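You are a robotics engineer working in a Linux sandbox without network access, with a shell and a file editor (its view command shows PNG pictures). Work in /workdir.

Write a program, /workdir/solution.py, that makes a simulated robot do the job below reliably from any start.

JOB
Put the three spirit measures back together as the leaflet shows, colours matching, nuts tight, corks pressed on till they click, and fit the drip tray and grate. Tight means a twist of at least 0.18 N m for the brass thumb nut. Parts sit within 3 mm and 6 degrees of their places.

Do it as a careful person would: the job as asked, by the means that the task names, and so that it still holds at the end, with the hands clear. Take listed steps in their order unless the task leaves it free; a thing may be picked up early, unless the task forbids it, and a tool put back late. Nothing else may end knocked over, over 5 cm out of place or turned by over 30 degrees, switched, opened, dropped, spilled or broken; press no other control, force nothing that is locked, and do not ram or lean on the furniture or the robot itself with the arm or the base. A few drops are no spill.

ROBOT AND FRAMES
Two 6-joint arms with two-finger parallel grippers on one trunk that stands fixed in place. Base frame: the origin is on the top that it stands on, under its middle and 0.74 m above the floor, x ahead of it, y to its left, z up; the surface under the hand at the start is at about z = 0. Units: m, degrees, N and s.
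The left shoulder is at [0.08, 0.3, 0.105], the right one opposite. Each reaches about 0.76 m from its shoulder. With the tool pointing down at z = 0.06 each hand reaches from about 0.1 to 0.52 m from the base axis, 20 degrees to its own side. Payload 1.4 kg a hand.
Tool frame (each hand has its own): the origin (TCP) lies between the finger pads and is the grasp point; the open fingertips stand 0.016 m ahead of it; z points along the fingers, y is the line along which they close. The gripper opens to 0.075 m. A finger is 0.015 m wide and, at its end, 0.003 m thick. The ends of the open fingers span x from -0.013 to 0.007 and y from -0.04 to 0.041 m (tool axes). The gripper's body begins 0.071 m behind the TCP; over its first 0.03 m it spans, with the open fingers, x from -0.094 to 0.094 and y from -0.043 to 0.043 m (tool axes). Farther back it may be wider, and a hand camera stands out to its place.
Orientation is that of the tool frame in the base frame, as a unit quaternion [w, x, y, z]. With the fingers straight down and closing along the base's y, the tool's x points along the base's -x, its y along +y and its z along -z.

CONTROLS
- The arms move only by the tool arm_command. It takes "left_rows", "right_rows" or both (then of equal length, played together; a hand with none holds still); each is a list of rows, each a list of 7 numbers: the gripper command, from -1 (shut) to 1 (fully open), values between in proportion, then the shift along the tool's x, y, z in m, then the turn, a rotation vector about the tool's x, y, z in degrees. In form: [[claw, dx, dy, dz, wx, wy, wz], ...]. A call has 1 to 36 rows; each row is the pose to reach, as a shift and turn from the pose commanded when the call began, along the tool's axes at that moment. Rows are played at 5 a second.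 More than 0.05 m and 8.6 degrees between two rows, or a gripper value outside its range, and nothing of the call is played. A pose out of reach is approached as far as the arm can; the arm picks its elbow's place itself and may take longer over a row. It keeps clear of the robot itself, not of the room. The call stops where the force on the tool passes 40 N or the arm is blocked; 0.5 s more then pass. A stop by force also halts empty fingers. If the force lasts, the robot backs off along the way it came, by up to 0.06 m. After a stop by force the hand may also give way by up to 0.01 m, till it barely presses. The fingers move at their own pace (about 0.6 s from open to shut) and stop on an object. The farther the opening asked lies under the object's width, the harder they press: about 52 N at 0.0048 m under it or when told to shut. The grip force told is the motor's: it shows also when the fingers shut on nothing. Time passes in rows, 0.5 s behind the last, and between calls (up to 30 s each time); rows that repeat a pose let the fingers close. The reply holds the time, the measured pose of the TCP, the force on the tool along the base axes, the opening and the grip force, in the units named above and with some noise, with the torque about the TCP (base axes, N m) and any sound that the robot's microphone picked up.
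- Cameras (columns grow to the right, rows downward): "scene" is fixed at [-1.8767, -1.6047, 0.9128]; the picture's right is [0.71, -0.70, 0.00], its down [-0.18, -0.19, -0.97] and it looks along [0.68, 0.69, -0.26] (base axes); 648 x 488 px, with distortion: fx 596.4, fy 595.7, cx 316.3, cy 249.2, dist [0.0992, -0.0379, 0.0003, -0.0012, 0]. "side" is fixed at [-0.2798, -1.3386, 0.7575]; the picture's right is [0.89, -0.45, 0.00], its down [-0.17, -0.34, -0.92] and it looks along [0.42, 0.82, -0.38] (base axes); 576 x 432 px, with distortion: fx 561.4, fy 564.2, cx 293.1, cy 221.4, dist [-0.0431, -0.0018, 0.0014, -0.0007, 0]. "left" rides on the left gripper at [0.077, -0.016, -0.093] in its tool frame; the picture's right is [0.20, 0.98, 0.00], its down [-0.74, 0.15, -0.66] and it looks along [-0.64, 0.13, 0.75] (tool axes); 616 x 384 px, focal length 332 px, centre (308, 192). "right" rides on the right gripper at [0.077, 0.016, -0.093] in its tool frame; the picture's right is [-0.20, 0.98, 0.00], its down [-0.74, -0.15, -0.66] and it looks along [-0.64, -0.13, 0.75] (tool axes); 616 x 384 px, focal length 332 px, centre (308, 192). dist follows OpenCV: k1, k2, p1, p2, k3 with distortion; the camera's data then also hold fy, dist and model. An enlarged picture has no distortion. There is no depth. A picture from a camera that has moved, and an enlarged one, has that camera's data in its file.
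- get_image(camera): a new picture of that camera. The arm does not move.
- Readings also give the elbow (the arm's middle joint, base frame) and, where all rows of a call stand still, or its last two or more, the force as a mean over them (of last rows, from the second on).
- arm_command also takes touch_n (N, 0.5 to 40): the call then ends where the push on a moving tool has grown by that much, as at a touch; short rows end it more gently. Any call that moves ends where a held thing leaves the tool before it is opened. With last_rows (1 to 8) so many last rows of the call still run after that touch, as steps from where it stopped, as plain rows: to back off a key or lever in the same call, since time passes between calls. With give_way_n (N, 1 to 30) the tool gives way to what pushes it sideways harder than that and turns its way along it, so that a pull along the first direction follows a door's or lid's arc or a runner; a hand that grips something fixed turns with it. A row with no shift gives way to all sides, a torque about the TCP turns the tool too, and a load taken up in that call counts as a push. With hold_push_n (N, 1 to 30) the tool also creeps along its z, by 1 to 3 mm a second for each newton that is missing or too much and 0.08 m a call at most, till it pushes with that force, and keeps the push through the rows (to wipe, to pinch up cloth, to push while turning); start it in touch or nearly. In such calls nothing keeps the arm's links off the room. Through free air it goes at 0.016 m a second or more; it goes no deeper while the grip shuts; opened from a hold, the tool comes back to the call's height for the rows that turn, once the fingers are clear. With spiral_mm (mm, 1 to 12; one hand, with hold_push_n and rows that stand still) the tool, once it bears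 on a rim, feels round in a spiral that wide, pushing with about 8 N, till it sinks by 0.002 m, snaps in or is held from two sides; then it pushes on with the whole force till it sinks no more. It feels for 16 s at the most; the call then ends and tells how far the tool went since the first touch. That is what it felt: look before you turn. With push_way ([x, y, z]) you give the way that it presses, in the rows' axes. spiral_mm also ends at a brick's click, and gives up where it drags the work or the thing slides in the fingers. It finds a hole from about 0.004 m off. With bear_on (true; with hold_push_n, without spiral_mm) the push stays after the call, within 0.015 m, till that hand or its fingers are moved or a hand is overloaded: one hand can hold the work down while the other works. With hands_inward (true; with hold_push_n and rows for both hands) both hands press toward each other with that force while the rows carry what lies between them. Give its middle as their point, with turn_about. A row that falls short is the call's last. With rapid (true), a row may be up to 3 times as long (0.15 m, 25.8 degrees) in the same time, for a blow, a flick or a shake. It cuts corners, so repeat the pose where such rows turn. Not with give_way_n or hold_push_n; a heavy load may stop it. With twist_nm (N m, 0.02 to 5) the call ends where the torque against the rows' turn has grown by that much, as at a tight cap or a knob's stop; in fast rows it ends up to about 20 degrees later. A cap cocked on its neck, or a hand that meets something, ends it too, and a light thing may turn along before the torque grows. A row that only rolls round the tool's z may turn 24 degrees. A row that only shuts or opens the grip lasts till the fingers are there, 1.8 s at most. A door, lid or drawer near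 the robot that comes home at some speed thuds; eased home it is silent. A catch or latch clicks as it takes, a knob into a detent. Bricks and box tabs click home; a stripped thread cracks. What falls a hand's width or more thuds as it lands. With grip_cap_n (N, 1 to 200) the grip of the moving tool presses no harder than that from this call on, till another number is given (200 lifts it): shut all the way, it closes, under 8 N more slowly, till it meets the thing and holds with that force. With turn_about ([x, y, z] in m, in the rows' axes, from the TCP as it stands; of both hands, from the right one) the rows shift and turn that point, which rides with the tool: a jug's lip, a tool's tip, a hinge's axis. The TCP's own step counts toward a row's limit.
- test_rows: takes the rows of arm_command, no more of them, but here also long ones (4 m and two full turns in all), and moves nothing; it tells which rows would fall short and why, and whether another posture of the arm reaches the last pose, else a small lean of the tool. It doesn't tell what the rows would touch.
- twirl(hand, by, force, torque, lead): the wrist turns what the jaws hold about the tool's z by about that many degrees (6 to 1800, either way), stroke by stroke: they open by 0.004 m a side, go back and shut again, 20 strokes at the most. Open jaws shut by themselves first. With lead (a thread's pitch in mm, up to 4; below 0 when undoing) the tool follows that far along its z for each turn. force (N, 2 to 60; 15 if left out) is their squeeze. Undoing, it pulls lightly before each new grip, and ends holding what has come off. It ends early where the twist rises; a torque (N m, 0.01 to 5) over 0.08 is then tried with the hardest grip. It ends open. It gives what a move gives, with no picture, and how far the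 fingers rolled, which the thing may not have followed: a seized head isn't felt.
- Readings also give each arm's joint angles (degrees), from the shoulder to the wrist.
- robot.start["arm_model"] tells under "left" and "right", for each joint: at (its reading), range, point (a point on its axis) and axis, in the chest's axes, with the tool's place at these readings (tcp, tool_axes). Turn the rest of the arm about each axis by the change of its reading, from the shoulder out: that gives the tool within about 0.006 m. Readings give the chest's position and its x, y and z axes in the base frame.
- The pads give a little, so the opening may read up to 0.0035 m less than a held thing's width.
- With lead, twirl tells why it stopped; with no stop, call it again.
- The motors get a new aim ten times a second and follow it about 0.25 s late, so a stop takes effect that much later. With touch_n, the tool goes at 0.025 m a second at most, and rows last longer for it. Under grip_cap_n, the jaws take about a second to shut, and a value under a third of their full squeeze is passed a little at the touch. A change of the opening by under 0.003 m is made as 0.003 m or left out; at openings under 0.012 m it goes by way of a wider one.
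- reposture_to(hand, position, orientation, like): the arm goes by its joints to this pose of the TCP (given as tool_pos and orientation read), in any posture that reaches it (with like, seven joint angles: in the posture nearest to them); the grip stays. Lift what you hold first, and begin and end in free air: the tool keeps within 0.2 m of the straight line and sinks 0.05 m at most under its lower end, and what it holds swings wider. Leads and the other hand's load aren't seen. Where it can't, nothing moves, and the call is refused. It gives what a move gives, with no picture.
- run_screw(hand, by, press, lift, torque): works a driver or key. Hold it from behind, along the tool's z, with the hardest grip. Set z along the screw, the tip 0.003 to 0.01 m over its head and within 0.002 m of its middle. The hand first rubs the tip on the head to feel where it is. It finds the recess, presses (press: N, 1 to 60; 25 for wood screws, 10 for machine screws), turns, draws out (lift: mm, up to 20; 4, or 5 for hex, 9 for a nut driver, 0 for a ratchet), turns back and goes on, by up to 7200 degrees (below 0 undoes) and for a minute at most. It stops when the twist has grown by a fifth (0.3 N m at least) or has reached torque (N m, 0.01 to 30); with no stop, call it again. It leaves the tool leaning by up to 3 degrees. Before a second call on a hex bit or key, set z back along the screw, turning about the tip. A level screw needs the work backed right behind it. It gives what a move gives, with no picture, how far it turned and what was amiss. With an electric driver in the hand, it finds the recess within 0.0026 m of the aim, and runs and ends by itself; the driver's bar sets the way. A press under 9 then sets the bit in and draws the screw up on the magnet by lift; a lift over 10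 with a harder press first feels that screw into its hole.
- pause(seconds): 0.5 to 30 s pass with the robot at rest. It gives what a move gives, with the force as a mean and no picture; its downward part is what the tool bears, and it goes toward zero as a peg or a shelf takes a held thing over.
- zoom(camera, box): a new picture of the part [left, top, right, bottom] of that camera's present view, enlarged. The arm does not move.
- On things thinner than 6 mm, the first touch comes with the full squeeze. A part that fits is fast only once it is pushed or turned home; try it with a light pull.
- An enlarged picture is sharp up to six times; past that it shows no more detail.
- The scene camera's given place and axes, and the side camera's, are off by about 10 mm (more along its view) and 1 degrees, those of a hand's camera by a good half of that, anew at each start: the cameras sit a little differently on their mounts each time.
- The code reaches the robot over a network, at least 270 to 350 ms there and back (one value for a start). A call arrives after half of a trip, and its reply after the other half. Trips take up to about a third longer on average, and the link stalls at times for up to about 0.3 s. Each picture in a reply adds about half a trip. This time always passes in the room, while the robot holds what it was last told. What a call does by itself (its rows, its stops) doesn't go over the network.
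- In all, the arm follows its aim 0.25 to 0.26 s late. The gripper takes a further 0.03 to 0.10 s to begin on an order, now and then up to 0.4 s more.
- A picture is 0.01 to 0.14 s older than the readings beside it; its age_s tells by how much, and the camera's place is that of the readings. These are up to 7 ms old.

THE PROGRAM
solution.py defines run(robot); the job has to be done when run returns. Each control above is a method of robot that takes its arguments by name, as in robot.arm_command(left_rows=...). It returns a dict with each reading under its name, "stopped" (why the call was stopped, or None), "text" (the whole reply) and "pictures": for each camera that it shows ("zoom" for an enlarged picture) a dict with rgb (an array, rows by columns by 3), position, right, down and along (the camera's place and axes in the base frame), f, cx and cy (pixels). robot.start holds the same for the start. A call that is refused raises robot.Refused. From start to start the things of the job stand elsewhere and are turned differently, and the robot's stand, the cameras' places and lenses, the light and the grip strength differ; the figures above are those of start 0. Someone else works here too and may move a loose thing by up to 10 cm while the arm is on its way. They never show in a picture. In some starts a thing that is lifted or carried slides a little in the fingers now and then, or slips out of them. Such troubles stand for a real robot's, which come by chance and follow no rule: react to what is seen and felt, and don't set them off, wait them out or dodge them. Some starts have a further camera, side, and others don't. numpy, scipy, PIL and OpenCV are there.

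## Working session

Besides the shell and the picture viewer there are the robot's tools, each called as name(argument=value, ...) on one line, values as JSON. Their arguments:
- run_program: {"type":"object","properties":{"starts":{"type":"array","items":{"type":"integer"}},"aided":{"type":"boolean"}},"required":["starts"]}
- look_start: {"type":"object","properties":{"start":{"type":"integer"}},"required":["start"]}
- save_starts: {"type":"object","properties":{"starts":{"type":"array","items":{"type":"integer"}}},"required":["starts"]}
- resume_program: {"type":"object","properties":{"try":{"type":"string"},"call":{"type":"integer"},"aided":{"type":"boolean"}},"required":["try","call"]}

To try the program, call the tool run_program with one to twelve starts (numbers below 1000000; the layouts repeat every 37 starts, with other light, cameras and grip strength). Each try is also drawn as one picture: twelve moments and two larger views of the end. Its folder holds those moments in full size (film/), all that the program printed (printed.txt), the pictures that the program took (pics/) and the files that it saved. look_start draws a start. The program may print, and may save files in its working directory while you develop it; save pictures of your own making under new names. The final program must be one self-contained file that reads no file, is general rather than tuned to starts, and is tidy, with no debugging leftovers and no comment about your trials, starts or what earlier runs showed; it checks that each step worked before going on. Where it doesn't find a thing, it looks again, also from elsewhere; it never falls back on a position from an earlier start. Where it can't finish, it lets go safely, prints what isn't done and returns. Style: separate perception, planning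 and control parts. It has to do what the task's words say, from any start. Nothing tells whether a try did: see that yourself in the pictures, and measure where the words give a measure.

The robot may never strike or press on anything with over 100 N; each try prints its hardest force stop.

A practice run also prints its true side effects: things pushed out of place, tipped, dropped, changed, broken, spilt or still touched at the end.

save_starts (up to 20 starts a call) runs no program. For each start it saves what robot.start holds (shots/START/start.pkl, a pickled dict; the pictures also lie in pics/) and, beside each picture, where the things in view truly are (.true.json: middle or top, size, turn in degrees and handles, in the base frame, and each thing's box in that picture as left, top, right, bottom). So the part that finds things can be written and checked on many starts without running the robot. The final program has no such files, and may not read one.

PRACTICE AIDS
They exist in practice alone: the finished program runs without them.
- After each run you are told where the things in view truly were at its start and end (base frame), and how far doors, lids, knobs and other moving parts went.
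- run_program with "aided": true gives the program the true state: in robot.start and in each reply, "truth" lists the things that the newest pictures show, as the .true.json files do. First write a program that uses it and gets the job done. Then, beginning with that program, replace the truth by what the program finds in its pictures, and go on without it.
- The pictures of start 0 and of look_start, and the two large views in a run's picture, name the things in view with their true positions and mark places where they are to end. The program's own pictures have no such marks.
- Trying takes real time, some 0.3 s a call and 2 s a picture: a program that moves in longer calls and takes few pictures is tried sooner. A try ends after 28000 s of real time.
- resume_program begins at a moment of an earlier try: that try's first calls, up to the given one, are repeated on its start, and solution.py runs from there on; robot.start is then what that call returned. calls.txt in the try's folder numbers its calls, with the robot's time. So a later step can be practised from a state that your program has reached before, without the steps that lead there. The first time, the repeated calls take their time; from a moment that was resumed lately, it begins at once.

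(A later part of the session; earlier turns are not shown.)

```bash
cd /workdir; cat src/arm.py src/log.py
```

```text
# ---------------------------------------------------------------- control: one arm

ROW_TIME, ROW_SHIFT, ROW_TURN = 0.2, 0.044, np.radians(7.8)


class Trouble(Exception):
    """A step that did not go as it should."""


def dead_band(hand, q):
    """How far friction holds each joint behind its command."""
    return np.radians([0.22, 0.3, 0.2, 0.25, 0.27, 0.22] + np.abs(gravity_torques(hand, q)) * [0, 0.05, 0.05, 0.12, 0, 0])


def rows_along(hand, corners, pace=1.0):
    """Postures, one for each row, along a joint path; they start and end gently."""
    fine = np.vstack([np.linspace(a, b, 25)[:-1] for a, b in zip(corners, corners[1:])] + [corners[-1]])
    places, axes = arm_frames(hand, fine)
    turns = np.linalg.norm(turn_of(axes[-1][1:] @ axes[-1][:-1].swapaxes(1, 2)), axis=1)
    shifts = np.linalg.norm(np.diff(places[-1], axis=0), axis=1)
    joints = np.abs(np.diff(fine, axis=0)).max(1)
    done = np.r_[0, np.cumsum(np.max([shifts / ROW_SHIFT, turns / ROW_TURN, joints / 0.2], axis=0) / pace + 1e-9)]
    count = int(done[-1] + 1.4) + 1
    steps = np.minimum(1, np.minimum(0.55 * np.arange(1, count + 1), 0.4 * np.arange(count, 0, -1)))
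    return np.array([np.interp(np.cumsum(steps) / steps.sum() * done[-1], done, column) for column in fine.T]).T


def in_short_steps(start, poses):
    """The poses, with more put between those that lie too far apart for one row."""
    rows = []
    for before, pose in zip([start, *poses], poses):
        step = pose.offset_from(before, before.p)
        count = int(max(np.linalg.norm(step[:3]) / ROW_SHIFT, np.linalg.norm(step[3:]) / ROW_TURN) / 1.08) + 1
        rows += [before.toward(pose, (i + 1) / count) for i in range(count)]
    return rows


class Arm:
    """An arm with its gripper and camera. Poses and postures are true ones, unless they are called readings."""

    def __init__(self, robot, hand, calibration):
        self.robot, self.hand, self.calibration = robot, hand, calibration
        self.opening = FULL_OPENING
        self.held = self.taken = None       # the held part in the tool frame: as last seen, and as it was gripped
        self.reply, self.heard = robot.start, ''
        self.commanded = self.read_pose()
        self.lens = robot.start['pictures'][hand]
        self.table_tint = table_tint(self.lens['rgb'])

    def read_pose(self):
        w, x, y, z = self.reply[self.hand + '_orientation']
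        return Pose(self.reply[self.hand + '_tool_pos'], Rotation.from_quat([x, y, z, w]).as_matrix())

    @property
    def reading(self):
        """The joint readings, refined by the tool's place, which is read more finely."""
        yaw, shoulder, _, elbow, pitch, swing, roll = np.radians(self.reply[self.hand + '_joint angles'])
        side = side_of(self.hand)
        q = np.array([side * yaw, shoulder, elbow - np.pi / 2, pitch, side * (np.pi / 2 - swing), side * roll])
        return q + np.linalg.pinv(jacobian(self.hand, q)[:3], 0.05) @ (self.read_pose().p - forward(self.hand, q).p)

    @property
    def posture(self):
        return self.reading + self.calibration.stray(self.hand, self.reading)

    @property
    def pose(self):
        return forward(self.hand, self.posture)

    @property
    def parked(self):
        return travel(self.posture, mirrored(self.hand, PARKED)) < 0.03

    @property
    def eye(self):
        return self.calibration.camera(self.hand, self.reading).p

    @property
    def gap(self):
        return self.reply[self.hand + '_finger_gap']

    @property
    def force(self):
        return np.array(self.reply[self.hand + '_contact_force'])

    @property
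    def twist(self):
        """The torque against a clockwise turn, seen from above."""
        return self.reply[self.hand + '_wrist_torque'][2]

    @property
    def carried(self):
        """The held part where it is now."""
        return Part(self.held.kind, self.pose @ self.held.pose)

    @property
    def balls(self):
        load = self.held and np.insert(self.held.pose @ self.held.kind.cells, 3, self.held.kind.cell_radius, axis=1)
        return hand_balls(self.hand, max(self.gap, self.opening), load)

    def reading_for(self, posture):
        return np.clip(posture - self.calibration.stray(self.hand, posture), JOINT_LOW, JOINT_HIGH)

    def posture_for(self, pose):
        posture = inverse(self.hand, pose.p, pose.R)
        if joint_room(posture) < -1:
            raise Trouble('the pose is out of reach')
        return posture

    def call(self, name, **arguments):
        before = self.reading
        try:
            self.reply = getattr(self.robot, name)(**arguments)
        except self.robot.Refused as refusal:
            raise Trouble(f'a call was refused: {refusal}') from refusal
        self.heard += str(self.reply.get('heard', ''))
        self.calibration.moved(self.hand, travel(before, self.reading))

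    def fix_command(self):
        """Makes the commanded pose a known one. Only for free air."""
        self.commanded = self.read_pose()
        self.call('reposture_to', hand=self.hand, position=self.reply[self.hand + '_tool_pos'],
                  orientation=self.reply[self.hand + '_orientation'], like=self.reply[self.hand + '_joint angles'])

    def play(self, poses, **options):
        """Commands the poses, given as readings, row by row. Tells whether a touch or twist that was asked for ended it."""
        poses = in_short_steps(self.commanded, poses)
        for first in range(0, len(poses), 36):
            batch = [self.commanded.inv() @ pose for pose in poses[first:first + 36]]
            rows = [[2 * self.opening / FULL_OPENING - 1, *pose.p, *np.degrees(turn_of(pose.R))] for pose in batch]
            self.call('arm_command', **{self.hand + '_rows': np.array(rows).tolist()}, **options)
            why = self.reply['stopped'] or ('out of reach' if 'out of reach' in self.reply['text'] else None)
            self.commanded = self.read_pose() if why else poses[first + len(batch) - 1]
            if why and 'left the tool' not in why and options.keys() & {'touch_n', 'twist_nm'}:
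                return True
            if why:
                raise Trouble(f'the {self.hand} arm was held up: {why}')
        return False

    def follow(self, corners, pace=1.0):
        """Moves by the joints from the present command through the postures."""
        start = inverse(self.hand, self.commanded.p, self.commanded.R)
        start = start if joint_room(start) > -1 else self.reading
        corners = np.array([start] + [self.reading_for(q) for q in corners])
        self.play([forward(self.hand, q) for q in rows_along(self.hand, corners, pace)])

    def go(self, posture, obstacles, opening=None):
        """Moves round the obstacles to the posture, where the fingers are to have that opening."""
        wanted = self.opening if opening is None else opening
        if wanted < self.opening - 0.002:
            self.set_opening(wanted)
        path = plan_path(self.hand, self.posture, posture, obstacles, self.balls)
        if path is None:
            raise Trouble(f'the {self.hand} arm has no free way')
        self.follow(path[1:])
        if wanted > self.opening + 0.002:
            self.set_opening(wanted)

    def trace(self, poses, **options):
        """Passes through the poses, one a row, with each joint commanded ahead by its friction."""
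        postures = np.array([self.reading] + [self.reading_for(self.posture_for(pose)) for pose in poses])
        lead, commands = np.nan_to_num(inverse(self.hand, self.commanded.p, self.commanded.R) - postures[0]), []
        for before, q in zip(postures, postures[1:]):
            band = dead_band(self.hand, q)
            lead = np.clip(lead + 4 * (q - before), -band, band)
            commands.append(forward(self.hand, np.clip(q + lead, JOINT_LOW, JOINT_HIGH)))
        return self.play(commands, **options)

    def slide(self, goal, speed=0.06, **options):
        """Moves the tool in a straight line."""
        start = self.pose
        way = goal.offset_from(start, start.p)
        count = int(max(np.linalg.norm(way[:3]) / (speed * ROW_TIME), np.linalg.norm(way[3:]) / 0.08)) + 1
        shares = np.arange(1, count + 1) / count
        return self.trace([start.toward(goal, share) for share in np.r_[shares[:-1], 1 - 0.25 / count, 1]], **options)

    def settle(self, goal, tolerance=0.0007, tries=5):
        """Nudges the command until the tool, or what it holds, rests at the goal or meets something; height counts half."""
        force, lever = self.force, 0.12 if self.held and not self.held.kind.round else 0.03
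        for _ in range(tries):
            pivot = self.carried.pose.p if self.held else self.pose.p
            miss = goal.offset_from(self.pose, pivot)
            if np.linalg.norm(miss * (1, 1, 0.5, lever, lever, lever)) < tolerance or np.linalg.norm(self.force - force) > 12:
                break
            self.play([self.commanded.nudged(0.85 * miss, pivot + self.commanded.p - self.pose.p)])

    def relax(self):
        """Stops pressing on whatever the tool touches."""
        self.play([self.read_pose().raised(0.0004)])

    def set_opening(self, opening, **options):
        self.opening = float(np.clip(opening, 0, FULL_OPENING))
        self.play([self.commanded], **options)

    def picture(self, point=None, span=0.06):
        """A new picture; with a point, an enlarged one that shows 'span' metres from top to bottom around it."""
        if point is None:
            data = self.robot.get_image(camera=self.hand)['pictures'][self.hand]
        else:
            lens = self.lens
            size = np.array(lens['rgb'].shape[1::-1])
            local = self.calibration.camera(self.hand, self.reading).inv() @ point
            half = size / 2 * np.clip(span * lens['f'] / local[2] / size[1], 1 / 6, 1)
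            middle = np.clip((lens['cx'], lens['cy']) + lens['f'] * local[:2] / local[2], half, size - half)
            box = np.r_[middle - half, middle + half].round().astype(int).tolist()
            data = self.robot.zoom(camera=self.hand, box=box)['pictures']['zoom']
        return self.framed(data)

    def framed(self, data):
        """The picture with its camera's true pose, and with the hand marked as hiding what lies behind it."""
        picture = Picture(data, self.calibration.mounts[self.hand])
        picture.hand, picture.reading, picture.tint = self.hand, self.reading, tint_of(picture.rgb) - self.table_tint
        for hull in FINGER_HULLS:
            for side in (1, -1):
                picture.block((hull + (0, self.gap / 2, 0)) * (1, side, 1), 0.0005)
        picture.block(PALM_HULL)
        picture.camera = self.calibration.camera(self.hand, self.reading)
        return picture


# ---- development only
import pickle, time, traceback
np.set_printoptions(precision=4,suppress=True,linewidth=170)
class Logged:
    def __init__(s,r): s.r=r; s.start=r.start; s.Refused=r.Refused; s.log=[]; s.tag=None; s.truth=r.start.get('truth'); s.base=0; s.room=0; s.t=0; s.f=open('notes.txt','w',buffering=1); s.brief=[]
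    def save(s): pickle.dump(dict(start={k:v for k,v in s.start.items() if k!='pictures'},log=s.log,base=s.base),open('log.pkl','wb'))
    def __getattr__(s,name):
        def call(**k):
            try: o=getattr(s.r,name)(**k)
            except s.Refused as e:
                note('REFUSED',name,e); s.log.append(dict(name=name,args=k,tag=s.tag,refused=str(e))); s.save(); raise
            s.log.append(dict(name=name,args=k,tag=s.tag,out={a:b for a,b in o.items() if a!='pictures'},pics={a:{c:d for c,d in b.items() if c!='rgb'} for a,b in o.get('pictures',{}).items()}))
            s.t=o.get('time_s',s.t)
            if o.get('pictures'): s.truth=o.get('truth')
            ex=[l for l in o['text'].split('\n') if not l.startswith(('left_','right_','chest','time','taken','stops so far')) and 'allow a turn' not in l and l.strip()]
            if ex and not o.get('pictures'): note('  #',' | '.join(ex)[:200])
            if len(s.log)%100==0: s.save()
            return o
        return call
ROBOT=[None]
def note(*a):
    r=ROBOT[0]
    print('%4d'%(len(r.log)+r.base),*[np.round(x,1 if np.abs(x).max()>1.01 else 3) if isinstance(x,np.ndarray) else x for x in a],file=r.f)
    if a[0]=='TROUBLE': r.brief.append('%d %s'%(len(r.log)+r.base,str(a[1])[:70]))
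class _P(pickle.Pickler):
    def persistent_id(s,o):
        if isinstance(o,Kind): return ('kind',o.name)
        if isinstance(o,Logged): return ('robot',0)
        if isinstance(o,type) and globals().get(o.__name__) is o and o.__name__!='Rotation': return ('class',o.__name__)
        if isinstance(o,Picture): return ('pic',0)
        if isinstance(o,Room): return ('room',0) if s.skip else None
class _U(pickle.Unpickler):
    def persistent_load(s,k):
        if k[0]=='kind': return [x for x in NEEDED if x.name==k[1]][0]
        if k[0]=='room': return _U(open(s.folder+'/room.pkl','rb')).load()
        return ROBOT[0] if k[0]=='robot' else globals()[k[1]] if k[0]=='class' else None
def keep(worker,name):
    r=ROBOT[0];n=len(r.log)+r.base;note('== state',name,'t=%d'%r.t,'cpu=%d'%time.process_time())
    if name=='survey': note('   loose',*['%s%s%.2f'%(p.kind.name,p.middle[:2].round(2),p.trust) for p in worker.scene.loose])
    if r.room is not worker.scene.room.field:
        r.room=worker.scene.room.field;p=_P(open('room.pkl','wb'));p.skip=False;p.dump(worker.scene.room)
    p=_P(open(f'state_{n}.pkl','wb'));p.skip=True;p.dump(worker)
    if STOP_AFTER and name==STOP_AFTER: raise Trouble('asked to stop')
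def restore(folder,n):
    u=_U(open(f'/workdir/runs/{folder}/state_{n}.pkl','rb'));u.folder='/workdir/runs/'+folder;w=u.load();ROBOT[0].base=n
    if type(w) is not _Fitter: w.__class__=_Fitter
    return w
_framed=Arm.framed
def _f(a,data):
    p=_framed(a,data);r=ROBOT[0];c=a.calibration
    r.log[-1]['view']=dict(hand=a.hand,cam=(p.camera.p,p.camera.R),mount=(c.mounts[a.hand].p,c.mounts[a.hand].R),state=c.state.copy(),cov=c.covariance.astype('f4'),tint=a.table_tint,held=a.held and (a.held.kind.name,a.held.pose.p,a.held.pose.R),blocked=cv2.imencode('.png',p.blocked)[1],reading=a.reading,gap=a.gap)
    return p
Arm.framed=_f
_run,_Fitter=run,Fitter
def run(robot):
    global Fitter
    r=ROBOT[0]=Logged(robot)
    if RESUME: w=restore(*RESUME);Fitter=lambda robot:w
    try: _run(r)
    except Exception: traceback.print_exc(file=r.f);print(traceback.format_exc()[-500:])
    finally: r.save();print('t=%d calls=%d'%(r.t,len(r.log)),'; '.join(r.brief)[-600:])
```

```bash
cd /workdir; cat src/look.py
```

```text
# ---------------------------------------------------------------- control: moving and looking

SURVEY = [(yaw, -25, -3, 84, 40, 105) for yaw in (-20, 10, 40, 80, -55, -95, -135)]
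REAR_SURVEY = [(yaw, -25, -3, 84, -40, -105) for yaw in (-100, -142)] + [(115, -32, 0, 84, 40, 105), (125, -40, 12, 84, -20, -80)]
HELD = np.array([0.003, 0.0007, 0.003, 0.015, 0.08, 0.03])      # how far a part may sit from where it was (tool axes)
SEATED = np.array([0.002, 0.002, 0.01, 0.04, 0.04, 0.05])      # and from the place where it was left


def span_for(kind):
    """How much an enlarged picture of such a part shows."""
    return 1.3 * max(kind.height, 2 * kind.half_size[0]) + 0.02 if kind.round else 0.5


class Scout:
    """Moves and looks with one arm at a time, while the other waits out of the way or watches."""

    def __init__(self, robot):
        self.scene = Scene()
        self.arms = {hand: Arm(robot, hand, self.scene.calibration) for hand in HANDS}
        self.arm = self.arms['left']

    @property
    def other(self):
        return self.arms[other_than(self.arm.hand)]

    def obstacles(self, arm=None, **exceptions):
        hand = (arm or self.arm).hand
        return obstacles_in(self.scene, hand, beside=self.arms[other_than(hand)], **exceptions)

    def park(self, arm):
        if not arm.parked:
            arm.go(mirrored(arm.hand, PARKED), self.obstacles(arm))

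    def use(self, hand):
        """Puts that arm to work, with the other out of the way."""
        self.park(self.arms[other_than(hand)])
        self.arm = self.arms[hand]
        return self.arm

    def retreat(self, distance=0.045, **exceptions):
        arm = self.arm
        tool = plan_retreat(arm.hand, arm.pose, self.obstacles(**exceptions), arm.balls, distance)
        if tool is not None:
            arm.slide(tool, 0.1)

    @staticmethod
    def rise(arm):
        """From the start, straight up and back, before anything is known about the table."""
        x, y, z = arm.commanded.p
        arm.play([Pose((x - 0.0008 * lean, y, max(z, 0.13 + 0.0046 * lean)), tool_axes(0, np.radians(lean)))
                  for lean in (1, 6, 11, 16, 22, 28, 34, 40)])
        arm.fix_command()
        arm.follow([mirrored(arm.hand, PARKED)])

    def find_mount(self):
        arm = self.arm
        for posture in SURVEY[:3]:
            arm.follow([mirrored(arm.hand, posture)])
            picture = arm.picture(arm.pose @ (0, 0, 0.005), 0.065)
            picture.camera, picture.blocked[:] = nominal_mount(arm.hand), 0
            mount = fit_mount(arm.hand, [picture])
            if mount is not None:
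                self.scene.calibration.mounts[arm.hand] = mount
                return
        raise Trouble(f'the {arm.hand} camera does not make out its fingers')

    def sweep(self, postures):
        """Wide pictures from those of the postures that can be reached."""
        arm, pictures = self.arm, []
        for posture in postures:
            obstacles, posture = self.obstacles(), mirrored(arm.hand, posture)
            if obstacles.clearance(arm.hand, posture, hand_balls(arm.hand, 0))[0] > 0.02:
                arm.go(posture, obstacles, 0)
                pictures.append(arm.picture())
        return pictures

    def survey(self):
        """Finds the station, where the hands truly are, the loose parts and the room."""
        scene, views = self.scene, {}
        for arm in self.arms.values():
            self.rise(arm)
        for hand in HANDS:
            self.use(hand)
            self.find_mount()
            views[hand] = self.sweep(SURVEY)
        found = {hand: find_station(views[hand]) for hand in HANDS}
        nearer, farther = sorted(HANDS, key=lambda hand: -found[hand][0])
        if found[nearer][0] < 0.45:
            raise Trouble('the station is nowhere to be seen')
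        scene.calibration.place_station(found[nearer][1])
        for hand in (nearer, farther):
            for view in clearest(views[hand], scene.station @ corners_of(BEAM_LOW, BEAM_HIGH), 2):
                scene.calibration.moved(hand, 0.1)
                scene.correct([view])
                scene.locate_station([view])
        views = views[nearer] + views[farther]
        scene.correct(views)
        scene.take_in(views)
        scene.room = Room(scene.station)
        scene.room.take_in(views, scene.loose)
        for hand in HANDS[::-1]:
            self.use(hand)
            self.calibrate()

    def view_from(self, point, distance, elevation, turn, length=np.zeros(3)):
        """Brings the camera to see a point from that far and high, if it can.

        It looks from the arm's side, or from the station's front for a thing of some length, turned by so much."""
        arm, obstacles = self.arm, self.obstacles()
        side = -self.scene.station.R[:, 0] if length.any() else ARM_BASE[arm.hand] - point
        posture, cost = view_posture(arm.hand, point, arm.posture, obstacles, distance, elevation, heading_of(side) + turn, length=length)
        note('view', arm.hand, turn, round(cost, 1))
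        if posture is not None:
            arm.go(posture, obstacles, FULL_OPENING)
        return posture is not None

    def watch(self, point, elevation):
        """Brings the other hand's camera to see a point across the working hand's line of sight, if it can."""
        watcher, obstacles = self.other, self.obstacles(self.other)
        if watcher.parked:
            posture, cost = view_posture(watcher.hand, point, watcher.posture, obstacles, 0.28, elevation, across=unit(self.arm.eye - point))
            note('watch', round(cost, 1))
            if posture is not None:
                watcher.go(posture, obstacles, FULL_OPENING)
                self.scene.locate_station([self.side_picture(point)], point)

    def side_picture(self, point, span=None):
        """The watching hand's picture, with the working arm marked where it hides the point or what is before it."""
        arm, picture = self.arm, self.other.picture(span and point, span)
        centres, radii = arm_balls(arm.hand, arm.posture[None], hand_balls(arm.hand, arm.gap))
        picture.block_balls(centres[0], radii, np.linalg.norm(point - picture.camera.p) + (span / 4 if span else np.inf))
        return picture

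    def calibrate(self):
        """Looks at the station from several sides, to learn how this arm strays from its readings."""
        for turn, elevation in ((0.7, 45), (-0.6, 45), (0, 32)):
            if self.view_from(self.scene.station @ (0, 0, 0.1), 0.3, elevation, turn):
                self.scene.locate_station([self.arm.picture()])

    def look_at(self, point, seed=0, length=np.zeros(3)):
        """Brings a camera over the point and updates the parts there. Tells whether one could get there."""
        options = [(*view_posture(hand, point, arm.posture, obstacles_in(self.scene, hand), length=length, seed=seed), hand)
                   for hand, arm in self.arms.items()]
        posture, _, hand = min(options, key=lambda option: option[1] + 4 * np.linalg.norm(point - ARM_BASE[option[2]]))
        if posture is not None:
            self.use(hand).go(posture, self.obstacles(), FULL_OPENING)
            self.scene.take_in([self.arm.picture()])
        return posture is not None

    def inspect(self, part, seed):
        """A close look at a spotted part. Returns what is there, or None."""
        scene, part.sure = self.scene, False
        reached = self.look_at(part.middle, seed, part.length)
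        there = [other for other in scene.loose if overlap(part, other) and other.kind in relatives(part.kind) and not other.sure]
        scene.loose = [other for other in scene.loose if other not in there]
        kinds = scene.missing(relatives(part.kind)) or [part.kind]
        if reached and there:
            span = span_for(part.kind) + 0.01 if part.kind in OPAQUE else 0.16 if part.kind.round else 0.2
            seen = identify(scene.without_station(self.arm.picture(there[0].middle, span)), there[0], kinds)
            note('inspect', part.kind.name, '->', seen.kind.name, seen.middle, seen.pose.R[:, 2], round(seen.trust, 2))
            if seen.trust > 0.5:
                scene.confirm(seen)
                return seen
        note('not there', part.kind.name, part.middle, reached, len(there))
        scene.dismissed += there
        return None

    def search(self):
        """Looks farther and farther afield, yielding after each look."""
        scene = self.scene
        for part in scene.dismissed[-2:]:
            scene.dismissed = []
            yield self.look_at(part.middle, seed=99)
        for y in (0.06, -0.06):
            scene.dismissed = []
            yield self.look_at(scene.station @ (0.085, y, 0))
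        for postures, hand in itertools.product((REAR_SURVEY, SURVEY), HANDS):
            self.use(hand)
            views, scene.dismissed = self.sweep(postures), []
            scene.take_in(views)
            scene.room.take_in(views, scene.loose)
            yield True

    def find(self, kind, but=()):
        """A loose part of this kind, freshly seen from near, but none of those given."""
        search = self.search()
        for look in range(40):
            spotted = [part for part in self.scene.candidates(kind) if part not in but]
            if spotted:
                part = self.inspect(spotted[0], look)
                if part and part.kind is kind:
                    return part
            elif next(search, None) is None:
                break
        raise Trouble(f'no {kind.name} is to be found')

    def see_held(self, picture=None):
        """Measures how the part sits in the fingers; if it has slid, it is sought farther off."""
        arm = self.arm
        kind, tool, guess = arm.held.kind, arm.pose, arm.carried.pose
        picture = picture or arm.picture(guess @ kind.middle, span_for(kind))
        axes, pads = np.kron(np.eye(2), tool.R), tool @ PADS
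        anchor = guess if kind.round else tool @ arm.taken.pose
        fit = fit_shape([picture], kind.shape, anchor, axes @ np.diag(HELD ** 2) @ axes.T, pads, 0.006, [guess])
        if likeness(picture, kind, fit) < 0.62:
            starts = [guess.nudged(np.r_[0, 0, 0, tool.R[:, 1] * turn], pads) for turn in np.radians(np.arange(-45, 46, 5))]
            other = fit_shape([picture], kind.shape, anchor, axes @ np.diag((3 * HELD) ** 2) @ axes.T, pads, 0.014, starts)
            fit = other if likeness(picture, kind, other) > likeness(picture, kind, fit) + 0.04 else fit
        x = (tool.inv() @ fit.pose).offset_from((arm.held if kind.round else arm.taken).pose, PADS); note('  held', kind.name, x[:3] * 1000, np.degrees(x[3:]), round(likeness(picture, kind, fit), 2), fit.count, 'gap', arm.gap)
        if likeness(picture, kind, fit) < 0.35:
            raise Trouble(f'the {kind.name} does not show in the fingers')
        arm.held = Part(kind, tool.inv() @ fit.pose)

    def sight(self, place, height):
        """Measures the held part, and the station where the part's foot will be at that height over its place."""
        arm, kind = self.arm, self.arm.held.kind
        point = self.scene.goal(kind, place).raised(height).p
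        close = arm.picture((point + arm.carried.middle) / 2, span_for(kind) + 0.02)
        self.see_held(close)
        pictures = [close] if close.f < 1.3 * arm.lens['f'] else [arm.picture(), close]
        self.scene.locate_station([picture.without(arm.carried.pose @ kind.hull, grow=0.0005) for picture in pictures], point)
        if not self.other.parked:
            self.see_from_aside(close, point)

    def see_from_aside(self, close, point):
        """Measures the held part with both cameras: the watching one tells how far it is from the other."""
        arm, part = self.arm, self.arm.carried
        side = self.side_picture(part.middle, span_for(part.kind) + 0.04)
        located = self.scene.locate_station([side.without(part.pose @ part.kind.hull, grow=0.002)], point)
        self.scene.correct([side, close])
        part, sight, spread = arm.carried, unit(part.middle - arm.eye), np.diag([0.0015] * 3 + [0.03] * 3) ** 2
        spread[:3, :3] += 0.006 ** 2 * np.outer(sight, sight)
        seen = fit_part(side, part.kind, part.pose, 0.012, spread, (0,) if part.kind.round else (0, -1.5, 1.5), [close])
        x = seen.pose.offset_from(part.pose, part.middle); note('  aside', x[:3] * 1000, np.degrees(x[3:]), round(seen.trust, 2), located)
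        if located and seen.trust > 0.4:
            arm.held = Part(part.kind, arm.pose.inv() @ seen.pose)

    def picture_of_place(self, kind, place, height=0.0, span=None, aside=False):
        """A close picture of a part's place. Its camera is corrected by what shows of the station round the part."""
        scene, goal = self.scene, self.scene.goal(kind, place)
        picture = (self.side_picture if aside else self.arm.picture)(goal.raised(height) @ kind.middle, span or span_for(kind) + 0.04)
        scene.locate_station([picture.without(np.vstack([goal @ kind.hull, goal.raised(height) @ kind.hull]), grow=0.002)], goal.p)
        scene.correct([picture])
        return picture

    def looks_at_round(self, kind, place):
        """Yields the part that was left at its place, as it shows from where the hands are and then from elsewhere."""
        scene, height, highest = self.scene, NUT_REST * (kind is NUT), rims_of(kind, place)[0][0] + 0.012
        pictures = [self.picture_of_place(kind, place, height, aside=aside) for aside in (True, False)[int(self.other.parked):]]
        yield fit_part(pictures[0], kind, scene.goal(kind, place).raised(height), 0.012, SEATED, others=pictures[1:])
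        for hand, turn in itertools.product((self.arm.hand, self.other.hand), (0.6, -0.6)):
            self.use(hand)
            if self.view_from(scene.goal(kind, place).raised(highest / 2) @ kind.middle, 0.2, 35, turn):
                picture = self.picture_of_place(kind, place, highest / 2, span_for(kind) + 0.04 + highest)
                yield seek_over(picture, kind, scene.goal(kind, place), highest)

    def looks_at_long(self, kind, place):
        """Yields the long part that was left at its place, each time from two views of all of it and of its ends."""
        scene, earlier = self.scene, []
        for hand, turn in itertools.product((self.arm.hand, self.other.hand), (0.65, -0.65)):
            arm, goal = self.use(hand), scene.goal(kind, place)
            if self.view_from(goal @ kind.middle, 0.22, 52, turn, goal.R[:, 1]):
                pictures = [arm.picture()] + [arm.picture(goal @ (0, y, 0.01), 0.1) for y in (0.08, -0.08)]
                scene.locate_station([picture.without(goal @ TRAY.hull, grow=0.001) for picture in pictures], goal.p)
                scene.correct(pictures)
                if earlier:
                    yield seek_long(pictures + earlier, kind, scene.goal(kind, place), LONG_LEFT, 0.03)
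                earlier = pictures

    def examine(self, kind, place):
        """The part that was left at its place, as it sits there, or None. It takes two clear looks to find fault."""
        scene, seen = self.scene, []
        for look, part in enumerate((self.looks_at_round if kind.round else self.looks_at_long)(kind, place)):
            note('check', kind.name, place, np.array(scene.misfit(part, place)) * (1000, 1000, 57.3), scene.offset(part, place).p * 1000, round(part.trust, 2))
            if part.trust > 0.5 and scene.sits_right(part, place):
                return part
            seen.append(part)
            if look > 0 and sum(part.trust > 0.55 for part in seen) > 1:
                break
        return max((part for part in seen if part.trust > 0.4), key=lambda part: part.trust, default=None)

    def nut_gap(self, place, guess):
        """How far the nut is over its head."""
        picture, spread = self.picture_of_place(NUT, place, guess, 0.06), [0.002, 0.002, 0.004, 0.02, 0.02, 0.02]
        goals = [self.scene.goal(kind, place) for kind in (NUT, HEADS[place])]
        nut = fit_part(picture, NUT, goals[0].raised(guess), 0.007, spread)
        head = fit_part(picture.without(nut.pose @ NUT.hull), HEADS[place], goals[1], 0.006, spread)
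        note('  gap', np.array([(nut.pose.p - goals[0].p)[2], (head.pose.p - goals[1].p)[2]]) * 1000, round(nut.trust, 2), round(head.trust, 2))
        if nut.trust < 0.35:
            raise Trouble(f'the nut does not show on the {place} rod')
        return (nut.pose.p - goals[0].p)[2] - (head.pose.p - goals[1].p)[2] * (head.trust > 0.35)
```

```bash
cd /workdir; cat src/plan.py src/scene.py
```

```text
# ---------------------------------------------------------------- planning: grasps, strokes and views

PARKED = (-40, -35, 5, 84, 0, 0)
FINGER_ROOM, RELEASE_ROOM, STAND_OFF, LIFT = 0.016, 0.012, 0.055, 0.05
MOST_STRAIN, RELAY_COST = 12, 2.5
STROKE_STEP = np.radians(2.5)
STIFFNESS = np.array([80, 80, 80, 10, 10, 10.0])        # of the joints (N m per radian)


def obstacles_in(scene, hand, without=None, bare=None, beside=None):
    """All that is in an arm's way, but for one loose part and for what is at one place.

    The other arm counts as parked, unless it is given."""
    obstacles, station, other = Obstacles(scene.room), scene.station, other_than(hand)
    posture, balls = (beside.posture, beside.balls) if beside else (mirrored(other, PARKED), hand_balls(other, FULL_OPENING))
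    centres, radii = arm_balls(other, posture[None], balls[(balls[:, 3] > 0.02) | (np.arange(len(balls)) % 3 == 0)])
    obstacles.balls = np.vstack([obstacles.balls, np.c_[centres[0], radii + 0.02]])
    obstacles.add_post(*ARM_BASE[other][:2], 0.05, 0.15)
    if scene.room is None:
        return obstacles
    obstacles.add_box(station, np.subtract(PLATE_LOW, (0, 0, 0.01)), (*PLATE_HIGH[:2], PLATE_HIGH[2] if bare == 'front' else RIB_TOP))
    obstacles.add_box(station, (*BEAM_LOW[:2], 0), BEAM_HIGH)
    for colour, y in ROD_Y.items():
        obstacles.add_box(station, (-0.052, y - 0.004, 0.046), (0, y + 0.004, 0.066))
        obstacles.add_post(*(station @ (0, y, 0))[:2], 0.004 * (colour != bare), ROD_TOP[colour])
        obstacles.add_post(*(station @ (0, y, 0))[:2], SEAT_RADIUS * (colour != bare), SEAT_TOP)
    fitted = [Part(kind, scene.goal(kind, place)) for kind, place in scene.fitted if place != bare]
    for part in fitted + [part for part in scene.loose if part is not without]:
        kind = part.kind
        if kind.round and part.upright:
            obstacles.add_post(*part.middle[:2], kind.half_size[0], part.middle[2] + kind.height / 2)
        else:
            obstacles.add_box(part.pose, (*-kind.half_size, 0), (*kind.half_size, kind.height))
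    return obstacles


def backed(tool, distance):
    return tool @ Pose((0, 0, -distance))


def strain(hand, stages, obstacles, openings):
    """For arrays of tool poses, one array for each stage of a move: how cramped the move is (inf if impossible)."""
    postures = [inverse(hand, stage.p, stage.R) for stage in stages]
    room = np.min([np.fmin(joint_room(q), np.degrees(q[..., 2]) + 72) for q in postures], axis=0)
    level = np.abs(stages[0].R[..., 2, 1]) < 0.1
    gap = np.where((room > 0) & level, 1.0, 0.0)
    for opening, q in itertools.product(np.unique(openings), postures):
        live = (gap > 0) & (openings == opening)
        if live.any():
            gap[live] = np.minimum(gap[live], obstacles.clearance(hand, q[live], hand_balls(hand, opening), 0.02))
    return np.where(gap > 0, (0.008 / gap.clip(1e-4)) ** 2 + (7 / room.clip(0.1)) ** 2, np.inf)


def tools_for(kind, pose, grasps):
    """The tool poses for all of a part's symmetries (rows) and the grasps (columns)."""
    return (pose @ kind.symmetries)[:, None] @ grasps


def table_strain(hand, kind, pose, grasps, obstacles):
    """For taking a part from where it lies or setting it down there."""
    tools = tools_for(kind, pose, grasps)
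    cost = strain(hand, [tools, backed(tools, STAND_OFF), tools.raised(LIFT)], obstacles, kind.width_in(grasps) + FINGER_ROOM)
    lowest = np.minimum(*((tools @ Pose(corner)).p[..., 2] for corner in FINGER_TIP)) - (pose @ kind.hull)[:, 2].min()
    return np.where(lowest > 0.0005, cost, np.inf)


def rims_of(kind, place):
    """The heights over its place at which a part can catch on the way down, each with the height it goes on to."""
    foot = goal_of(kind, place).p[2]
    if not kind.round:
        wall = TRAY.height - TRAY_FLOOR
        return [(RIB_TOP - foot, 0.0)] if kind is TRAY else [(wall, wall - 0.007), (wall - GRATE_LEGS, 0.0)]
    top, seat = ROD_TOP[place] - foot, SEAT_TOP - foot
    if kind in TUBES.values():
        return [(seat + FLOAT.height, seat + 0.007), (seat, 0.0)]
    if kind in HEADS.values():
        return [(top, SPIGOT + 0.007), (SPIGOT, 0.0)]
    return [{RING: (seat, 0.002), FLOAT: (top, 0.003), NUT: (top, NUT_REST), CORK: (top, 0.001)}[kind]]


def way_in(hand, kind, place, station):
    """The poses on a part's way to its place. A ring goes over its rod aslant, a long part in under the spouts."""
    goal = station @ goal_of(kind, place)
    if not kind.round:
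        before, over = (-0.015, 0.014) if kind is TRAY else (-0.011, 0.021)
        return [goal @ Pose(offset) for offset in ((before, 0, 0.07), (before, 0, over), (0, 0, over), (0, 0, 0))]
    top = ROD_TOP[place] - goal.p[2]
    if kind is RING:
        aslant = turn_by(0.42 * unit(np.cross(goal.p - ARM_BASE[hand], UP)))
        return [Pose(goal.p + (top + 0.02) * UP, aslant @ goal.R), goal.raised(top - 0.05), goal.raised(0.005)]
    return [goal.raised(top + 0.014), goal.raised(max(0.0, top - 0.06) if kind is FLOAT else 0.0)]


def fitting_strain(hand, kind, place, grasps, station, obstacles):
    """For bringing a part to its place and leaving it there."""
    stages = [tools_for(kind, pose, grasps) for pose in way_in(hand, kind, place, station)[::-1]]
    leverage = 0 if kind.round else 5 * ((np.abs((grasps @ Pose(PADS)).p[:, 1]) - 0.075).clip(0) / 0.034) ** 2
    return leverage + strain(hand, stages + [backed(stages[0], 0.04)], obstacles, kind.width + (0.01 if kind.round else 0.006))


def lean_of(grasps):
    return np.arctan2(-grasps.R[..., 2, 0], -grasps.R[..., 2, 2])


def dislike(kind):
    """For each grasp, how far its lean is from the one that serves that kind best."""
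    best, weight = {RING: (-25, 2), CORK: (75, 1), TRAY: (0, 1), GRATE: (0, 1)}.get(kind, (25, 1))
    return 0.6 * weight ** 2 * (1 - np.exp(-(wrap(lean_of(kind.grasps) - np.radians(best)) / (0.4 * weight)) ** 2))


def staleness(tools, tried):
    """For an array of tool poses, a cost for being like those that have been tried."""
    return sum(1.5 * np.exp(-(np.linalg.norm(tools.p - tool.p, axis=-1) / 0.04) ** 2 - (3 - (tools.R * tool.R).sum((-2, -1))) / 0.15)
               for tool in tried)


class Move:
    """One pick: the hand, the tool in the part's frame, and where the part is set down if not in its place."""

    def __init__(self, cost, hand, grasp, relay=None):
        self.cost, self.hand, self.grasp, self.relay = cost, hand, grasp, relay


def best_move(hand, kind, taking, leaving, relay=None, extra=0.0):
    total = sum(np.where(cost < MOST_STRAIN, cost, np.inf).min(0) for cost in (taking, leaving)) + dislike(kind)
    grasp = total.argmin()
    return Move(total[grasp] + extra, hand, kind.symmetries[taking[:, grasp].argmin()] @ kind.grasps[grasp], relay)


def free_poses(scene, kind, obstacles, rests, count=8):
    """Ways to lay a part between the arms, where there is bare table with room round it."""
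    points = np.mgrid[0.12:0.52:0.02, -0.34:0.35:0.02, 0.02:0.03].reshape(3, -1).T
    ground = scene.room.ground
    room = obstacles.distance(points * (1, 1, 0.3)).clip(None, 0.08) - kind.half_size.min()
    merit = room - 0.12 * np.linalg.norm((points[:, :2] - (0.3, 0)) * (0.6, 1), axis=1)
    merit[(room < 0.02) | ~ndimage.binary_closing(ground.bare, disc(3))[ground.cells(points)]] = -np.inf
    ways = ways_to_rest(kind) if kind.round else [(kind.rests[0], yaw) for yaw in np.arange(6) * np.pi / 6]
    poses = []
    for _ in range(count):
        if np.isfinite(merit.max()):
            spot = points[merit.argmax()]
            poses += [resting(rest, spot, yaw) for rest, yaw in ways if any(rest is wanted for wanted in rests)]
            merit[np.linalg.norm(points - spot, axis=1) < 0.06] = -np.inf
    return [pose for pose in poses if obstacles.distance(pose @ kind.hull + 0.005 * UP).min() > 0.012]


def plan_move(scene, part, place, tried):
    """The best next pick toward fitting a part, or None. Either end of a toppled part may do as its top."""
    ends = [Pose()] + [part.kind.turned_over] * (part.kind.reversible and not part.upright)
    moves = [(best_pick(scene, part, part.pose @ end, place, tried), end) for end in ends]
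    move, end = min(moves, key=lambda pair: pair[0].cost)
    part.pose = part.pose @ end
    return move if np.isfinite(move.cost) else None


def best_pick(scene, part, pose, place, tried):
    """For a part in that pose: straight to its place, or to where it can be taken anew."""
    kind, grasps, loose = part.kind, part.kind.grasps, part in scene.loose
    bare = place if not loose else 'front' if scene.on_station(part.middle) else None
    table = {hand: obstacles_in(scene, hand, part, bare) for hand in HANDS}
    lying = pose.raised(0.003 if scene.on_station(part.middle) else -(pose @ kind.hull)[:, 2].min())
    taking = {hand: table_strain(hand, kind, lying, grasps, table[hand]) + staleness(tools_for(kind, lying, grasps), tried[hand])
              for hand in HANDS}
    fitting = {hand: fitting_strain(hand, kind, place, grasps, scene.station, obstacles_in(scene, hand, part, place))
               for hand in HANDS}
    moves = [best_move(hand, kind, taking[hand], fitting[hand]) for hand in HANDS]
    able = [hand for hand in HANDS if taking[hand].min() < MOST_STRAIN]
    if loose and able and min(move.cost for move in moves) > RELAY_COST + 1:
        rests = kind.rests[:1] if kind is not CORK and pose.R[2, 2] > 0.7 else kind.rests
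        for relay in free_poses(scene, kind, table[able[0]], rests):
            there = {hand: table_strain(hand, kind, relay, grasps, table[hand]) for hand in HANDS}
            onward = min(best_move(hand, kind, there[hand], fitting[hand]).cost for hand in HANDS)
            onward = min(onward, 30 + 10 * np.linalg.norm(relay.p - scene.station.p))
            moves += [best_move(hand, kind, taking[hand], there[hand], relay, onward + RELAY_COST) for hand in able]
    return min(moves, key=lambda move: move.cost)


def plan_nestling(scene, kind, place, level):
    """A function that gives the tool's pose for a long part that is shifted from its place and tipped forward.

    The end farther from the fingers is led a little lower, and farther to the back or front, so that it bears too."""
    goal = scene.goal(kind, place)
    along = (goal.inv() @ level.p)[1]

    def tool(back, aside, up, tipped):
        turn = np.sign(along) * 0.025, -0.1 * tipped, np.sign(along) * 3 * back
        return level.nudged(np.r_[goal.R @ (back, aside, up), goal.R @ turn], goal @ (-kind.half_size[0], along, 0))
    return tool


def plan_laying(hand, held, poses, obstacles):
    """The tool's pose that lays the held part in the handiest of these poses, or None."""
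    kind, grasp = held.kind, Pose.stack([held.pose.inv()])
    options = []
    for pose in poses:
        tools = tools_for(kind, pose, grasp)[:, 0]
        cost = strain(hand, [tools, backed(tools, 0.045), tools.raised(LIFT)], obstacles, kind.width_in(grasp) + RELEASE_ROOM)
        options.append((cost.min(), tools[cost.argmin()]))
    cost, tool = min(options, key=lambda option: option[0], default=(np.inf, None))
    return tool if np.isfinite(cost) else None


def plan_stroke(scene, place):
    """The hand that can turn a nut farthest at one go, and its tool's poses on the way, in the nut's frame."""
    goal, options = scene.goal(NUT, place), []
    for hand, lean in itertools.product(HANDS, np.radians([35, 40, 45, 50])):
        turns = heading_of(goal.R.T @ (goal.p - ARM_BASE[hand])) + STROKE_STEP * np.arange(44, -45, -1)
        grasps = Pose(np.zeros((len(turns), 3)), about(2, turns)) @ grasp_at((0, 0, 0), 0, lean, 0)
        stages = [(goal @ grasps).raised(height) for height in (0.003, 0.012)]
        runs, count = ndimage.label(strain(hand, stages, obstacles_in(scene, hand, bare=place), NUT.width + RELEASE_ROOM) < 2)
        options += [(np.sum(runs == run) - 5 * lean, hand, grasps[runs == run]) for run in range(1, count + 1)]
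    return max(options, key=lambda option: option[0], default=(0, None, []))[1:]


def clear_view_in(scene, place, hand, stroke):
    """The step of a stroke, near its middle, from which no other measure hides the nut."""
    goal = scene.goal(NUT, place)
    eyes = (goal @ stroke @ nominal_mount(hand)).p
    free = obstacles_in(scene, hand, bare=place).in_view(goal @ NUT.middle, eyes, 0.04).clip(None, 0.025)
    return int(np.argmax(free - 0.0001 * np.abs(np.arange(len(stroke)) - len(stroke) // 2)))


def yielding(hand, q, force):
    """How far each joint has to be commanded ahead for the fingertips to press down with that force."""
    down = -force * UP
    return jacobian(hand, q).T @ np.r_[down, np.cross(forward(hand, q).R @ FINGER_TIP[0], down)] / STIFFNESS


def plan_press(scene, place):
    """The hand that presses a cork home best, and its tool's pose with the fingertips at the cork's foot."""
    goal, options = scene.goal(CORK, place), []
    for hand in HANDS:
        turn, lean = np.radians(np.mgrid[-60:61:10, 10:61:2.5].reshape(2, -1))
        tools = Pose(np.tile(goal.p, (len(lean), 1)), tool_axes(heading_of(goal.p - ARM_BASE[hand]) + turn, lean))
        tools = tools @ Pose(-FINGER_TIP[0])
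        stages = [tools.raised(CORK.height + height) for height in (-0.004, 0.025)]
        cost = strain(hand, stages, obstacles_in(scene, hand, bare=place), 0.004)
        for i in np.flatnonzero(cost < MOST_STRAIN):
            q = inverse(hand, stages[0].p[i], tools.R[i])
            ahead = yielding(hand, q, 25)
            options.append((cost[i] + 6 * np.abs(ahead).max() + max(0, -joint_room(q + ahead)) / 2, hand, goal.inv() @ tools[i]))
    return min(options, key=lambda option: option[0], default=(0, None, None))[1:]


def plan_retreat(hand, tool, obstacles, balls, distance):
    """The tool's pose that far back or up, whichever leaves the arm more room on the way, or None."""
    options = []
    for upward in (0, 0.5, 1):
        way = unit(upward * UP - (1 - upward) * tool.R[:, 2]) * distance
        q = inverse(hand, tool.p + way * np.linspace(0.25, 1, 4)[:, None], tool.R)
        if (joint_room(q) > 0).all():
            options.append((obstacles.clearance(hand, q, balls, 0.02).clip(None, 0.006).mean() - 0.001 * upward, tool.shifted(way)))
    return max(options, key=lambda option: option[0], default=(0, None))[1]


def view_posture(hand, point, start, obstacles, distance=0.27, elevation=60, azimuth=None, across=np.zeros(3),
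                 length=np.zeros(3), seed=0):
    """A posture from which the camera has the point in free view, just clear of the fingertips, and its cost.

    It prefers to look from the given azimuth and across the given direction, with 'length' level in the picture."""
    random, count, mount = np.random.default_rng(seed), 5000, nominal_mount(hand)
    around = random.uniform(-np.pi, np.pi, count) if azimuth is None else azimuth + random.normal(size=count) * 0.25
    up = np.radians(elevation + 12 * random.normal(size=count)).clip(0.3, 1.5)
    scale = np.exp(0.15 * random.normal(size=count))
    eyes = point + (distance * scale)[:, None] * np.c_[np.cos(around) * np.cos(up), np.sin(around) * np.cos(up), np.sin(up)]
    R = (about(2, around) @ about(1, -np.pi / 2 - up) @ about(2, random.uniform(-np.pi, np.pi, count))
         @ turn_between(unit([0, -0.18, 1]), UP) @ mount.R.T)
    q = inverse(hand, eyes - R @ mount.p, R)
    cost = ((up - np.radians(elevation)) / 0.3) ** 2 + (np.log(scale) / 0.2) ** 2 + 2 * travel(start, q)
    cost += 8 * (unit(eyes - point) @ across) ** 2 + 40 * (R @ mount.R[:, 1] @ length) ** 2
    if azimuth is not None:
        cost += (wrap(around - azimuth) / 0.3) ** 2
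    possible, order = np.flatnonzero((joint_room(q) > 5) & (q[:, 2] > -1.1)), []
    for batch in np.array_split(possible[np.argsort(cost[possible])], 1 + len(possible) // 100):
        if len(order) < 60:
            order += list(batch[obstacles.clearance(hand, q[batch], hand_balls(hand, FULL_OPENING)) > 0.035])
    if not order:
        return None, np.inf
    cost = cost[order] + 6 * (1 - obstacles.in_view(point, eyes[order], 0.06) / 0.025).clip(0, 1.5)
    return q[order[cost.argmin()]], cost.min()


# ---------------------------------------------------------------- perception: what is where

KIT_RADIUS = 0.64           # farther from the station, things belong to other jobs


def overlap(one, other):
    """Whether two sightings claim the same place."""
    if one.kind.round and other.kind.round:
        return np.linalg.norm((one.middle - other.middle)[:2]) < 0.03
    a, b = ((part.pose @ part.kind.cells)[:, :2] for part in (one, other))
    return np.linalg.norm(a[:, None] - b, axis=2).min() < 0.008


def is_gone(picture, part):
    """Whether the picture shows bare table where an opaque part was."""
    shown = picture.shows(picture.project(part.pose @ part.kind.hull)).mean()
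    if part.kind in TUBES.values() or shown < (1 if part.kind.round else 0.5):
        return False
    return bare_mask(picture)[outline_mask(picture, part.kind, part.pose, 0.004)].mean() > 0.95


class Scene:
    """The station with what is fitted to it, the loose parts and the room."""

    def __init__(self):
        self.calibration = Calibration()
        self.fitted = []                # kind, place
        self.loose = []
        self.dismissed = []             # sightings that a close look did not bear out
        self.fallen = set()             # kinds that may lie toppled
        self.room = None

    @property
    def station(self):
        return self.calibration.station

    def goal(self, kind, place):
        return self.station @ goal_of(kind, place)

    def station_shape(self):
        shape = base_shape()
        for kind, place in self.fitted:
            shape.include(kind.shape, goal_of(kind, place).p, weight=0.35 * kind.round)
        return shape

    def locate_station(self, pictures, pivot=None):
        """Fits the station to pictures from one posture, learns from that and corrects their cameras."""
        calibration, hand, reading = self.calibration, pictures[0].hand, pictures[0].reading
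        pivot = self.station @ (0, 0, 0.1) if pivot is None else pivot
        spread, shape = calibration.spread(hand, reading, pivot), self.station_shape()
        doubt = np.sqrt(np.diag(spread))
        turns = (0, -3, 3, -6, 6) if doubt[5] > 0.025 else (0,)
        fit = fit_shape(pictures, shape, self.station, spread, pivot, min(0.08, 3 * doubt[:3].max() + 0.002),
                        turned_about(self.station, pivot, turns), np.clip(doubt[:3].max(), 0.0015, 0.006))
        found = fit.support > (0.5 if doubt[:3].max() > 0.005 else 0.45) and fit.count > 40
        note('  station', hand, 'doubt', doubt[:3] * 1000, 'shift', fit.pose.offset_from(self.station, pivot) * np.repeat((1000, 57.3), 3), round(fit.support, 2), fit.count)
        if found:
            calibration.learn(hand, reading, fit)
            self.correct(pictures)
        return found

    def correct(self, pictures):
        for picture in pictures:
            picture.camera = self.calibration.camera(picture.hand, picture.reading)

    def on_station(self, point):
        local = (self.station.inv() @ point)[:2]
        return (local > PLATE_LOW[:2]).all() and (local < PLATE_HIGH[:2]).all()

    def without_station(self, picture):
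        """A copy of the picture in which the station and the trunk count as hidden.

        Once a part has fallen, the station's plate counts as a piece of the table."""
        rods = [corners_of((-0.005, y - 0.005, 0.07), (0.005, y + 0.005, ROD_TOP[colour])) for colour, y in ROD_Y.items()]
        bodies = [corners_of(BEAM_LOW, BEAM_HIGH), *rods] + [goal_of(kind, place) @ kind.hull for kind, place in self.fitted]
        picture = picture.without(corners_of((-0.035, -0.035, 0), (0.035, 0.035, 0.1)), *(self.station @ body for body in bodies))
        covered = picture.without(self.station @ corners_of(PLATE_LOW, PLATE_HIGH))
        if not any(kind.round for kind in self.fallen):
            return covered
        plate = (covered.blocked > picture.blocked) & (np.linalg.norm(picture.tint - GREY, axis=2) < 0.2)
        picture.tint = picture.tint * ~plate[..., None]
        return picture

    def missing(self, kinds):
        """Those of the kinds of which not all parts are fitted or have been seen from near."""
        known = [kind for kind, _ in self.fitted] + [part.kind for part in self.loose if part.sure]
        return [kind for kind in kinds if known.count(kind) < NEEDED[kind]]

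    def sightings_in(self, pictures):
        tubes, found = self.missing(TUBES.values()), []
        for picture in pictures:
            for part in opaque_parts(picture) + (tube_parts(picture, tubes, self.fallen & set(tubes)) if tubes else []):
                part.trust *= min(1.0, 0.4 / np.linalg.norm(part.middle - picture.camera.p))
                found.append(part)
        for hand in {picture.hand for picture in pictures if self.missing((TRAY, GRATE))}:
            found += long_parts([picture for picture in pictures if picture.hand == hand])
        return [part.at_rest() for part in found
                if (part.kind in self.fallen or not self.on_station(part.middle))
                and np.linalg.norm(part.middle - self.station.p) < KIT_RADIUS
                and not any(overlap(part, other) and other.kind in relatives(part.kind) for other in self.dismissed)]

    def take_in(self, pictures):
        """Brings the list of loose parts up to date with wide pictures."""
        pictures = [self.without_station(picture) for picture in pictures]
        self.loose = [part for part in self.loose if not any(is_gone(picture, part) for picture in pictures)]
        fresh = []
        for part in sorted(self.sightings_in(pictures), key=lambda part: -part.trust):
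            same = [other for other in self.loose if other.sure and overlap(part, other)]
            if not same and not any(overlap(part, other) for other in fresh):
                fresh.append(part)
        self.loose = fresh + [part for part in self.loose if not any(overlap(part, other) for other in fresh)]

    def confirm(self, part):
        """Takes in a part that was seen from near. Once all of a sort are known, other sightings of it were false."""
        part.sure = True
        self.loose = [other for other in self.loose if not overlap(part, other)] + [part]
        self.loose = [other for other in self.loose if other.sure or self.missing(relatives(other.kind))]

    def candidates(self, kind):
        """The loose parts that are or may be of this kind, the likeliest first."""
        parts = [part for part in self.loose if part.kind is kind or part.kind in relatives(kind) and not part.sure]
        return sorted(parts, key=lambda part: (part.kind is not kind, 0.5 * np.linalg.norm(part.middle - self.station.p) - part.trust))

    def offset(self, part, place):
        """A part's pose in the frame of its place; of its symmetries, the least turned."""
        poses = self.goal(part.kind, place).inv() @ part.pose @ part.kind.symmetries
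        return poses[np.trace(poses.R, axis1=1, axis2=2).argmax()]

    def misfit(self, part, place):
        """How far a part is from its place: sideways and, at its highest, in height (m); and its tilt (radians)."""
        offset, middle = self.offset(part, place), part.kind.middle
        points = middle[None] if part.kind.round else part.kind.hull[::2]
        return (np.linalg.norm((offset @ middle - middle)[:2]), (offset @ points - points)[:, 2].max(),
                np.arccos(offset.R[2, 2].clip(-1, 1)))

    def sits_right(self, part, place):
        """Whether a part is in its place; a nut or a cork may still have to be driven home."""
        aside, over, tilt = self.misfit(part, place)
        spare = 0.009 if part.kind in (NUT, CORK) else 0.0
        return (aside < (0.0032 if part.kind.round else 0.0027) and -0.004 < over < 0.003 + spare
                and tilt < np.radians(9 if spare else 6))
```

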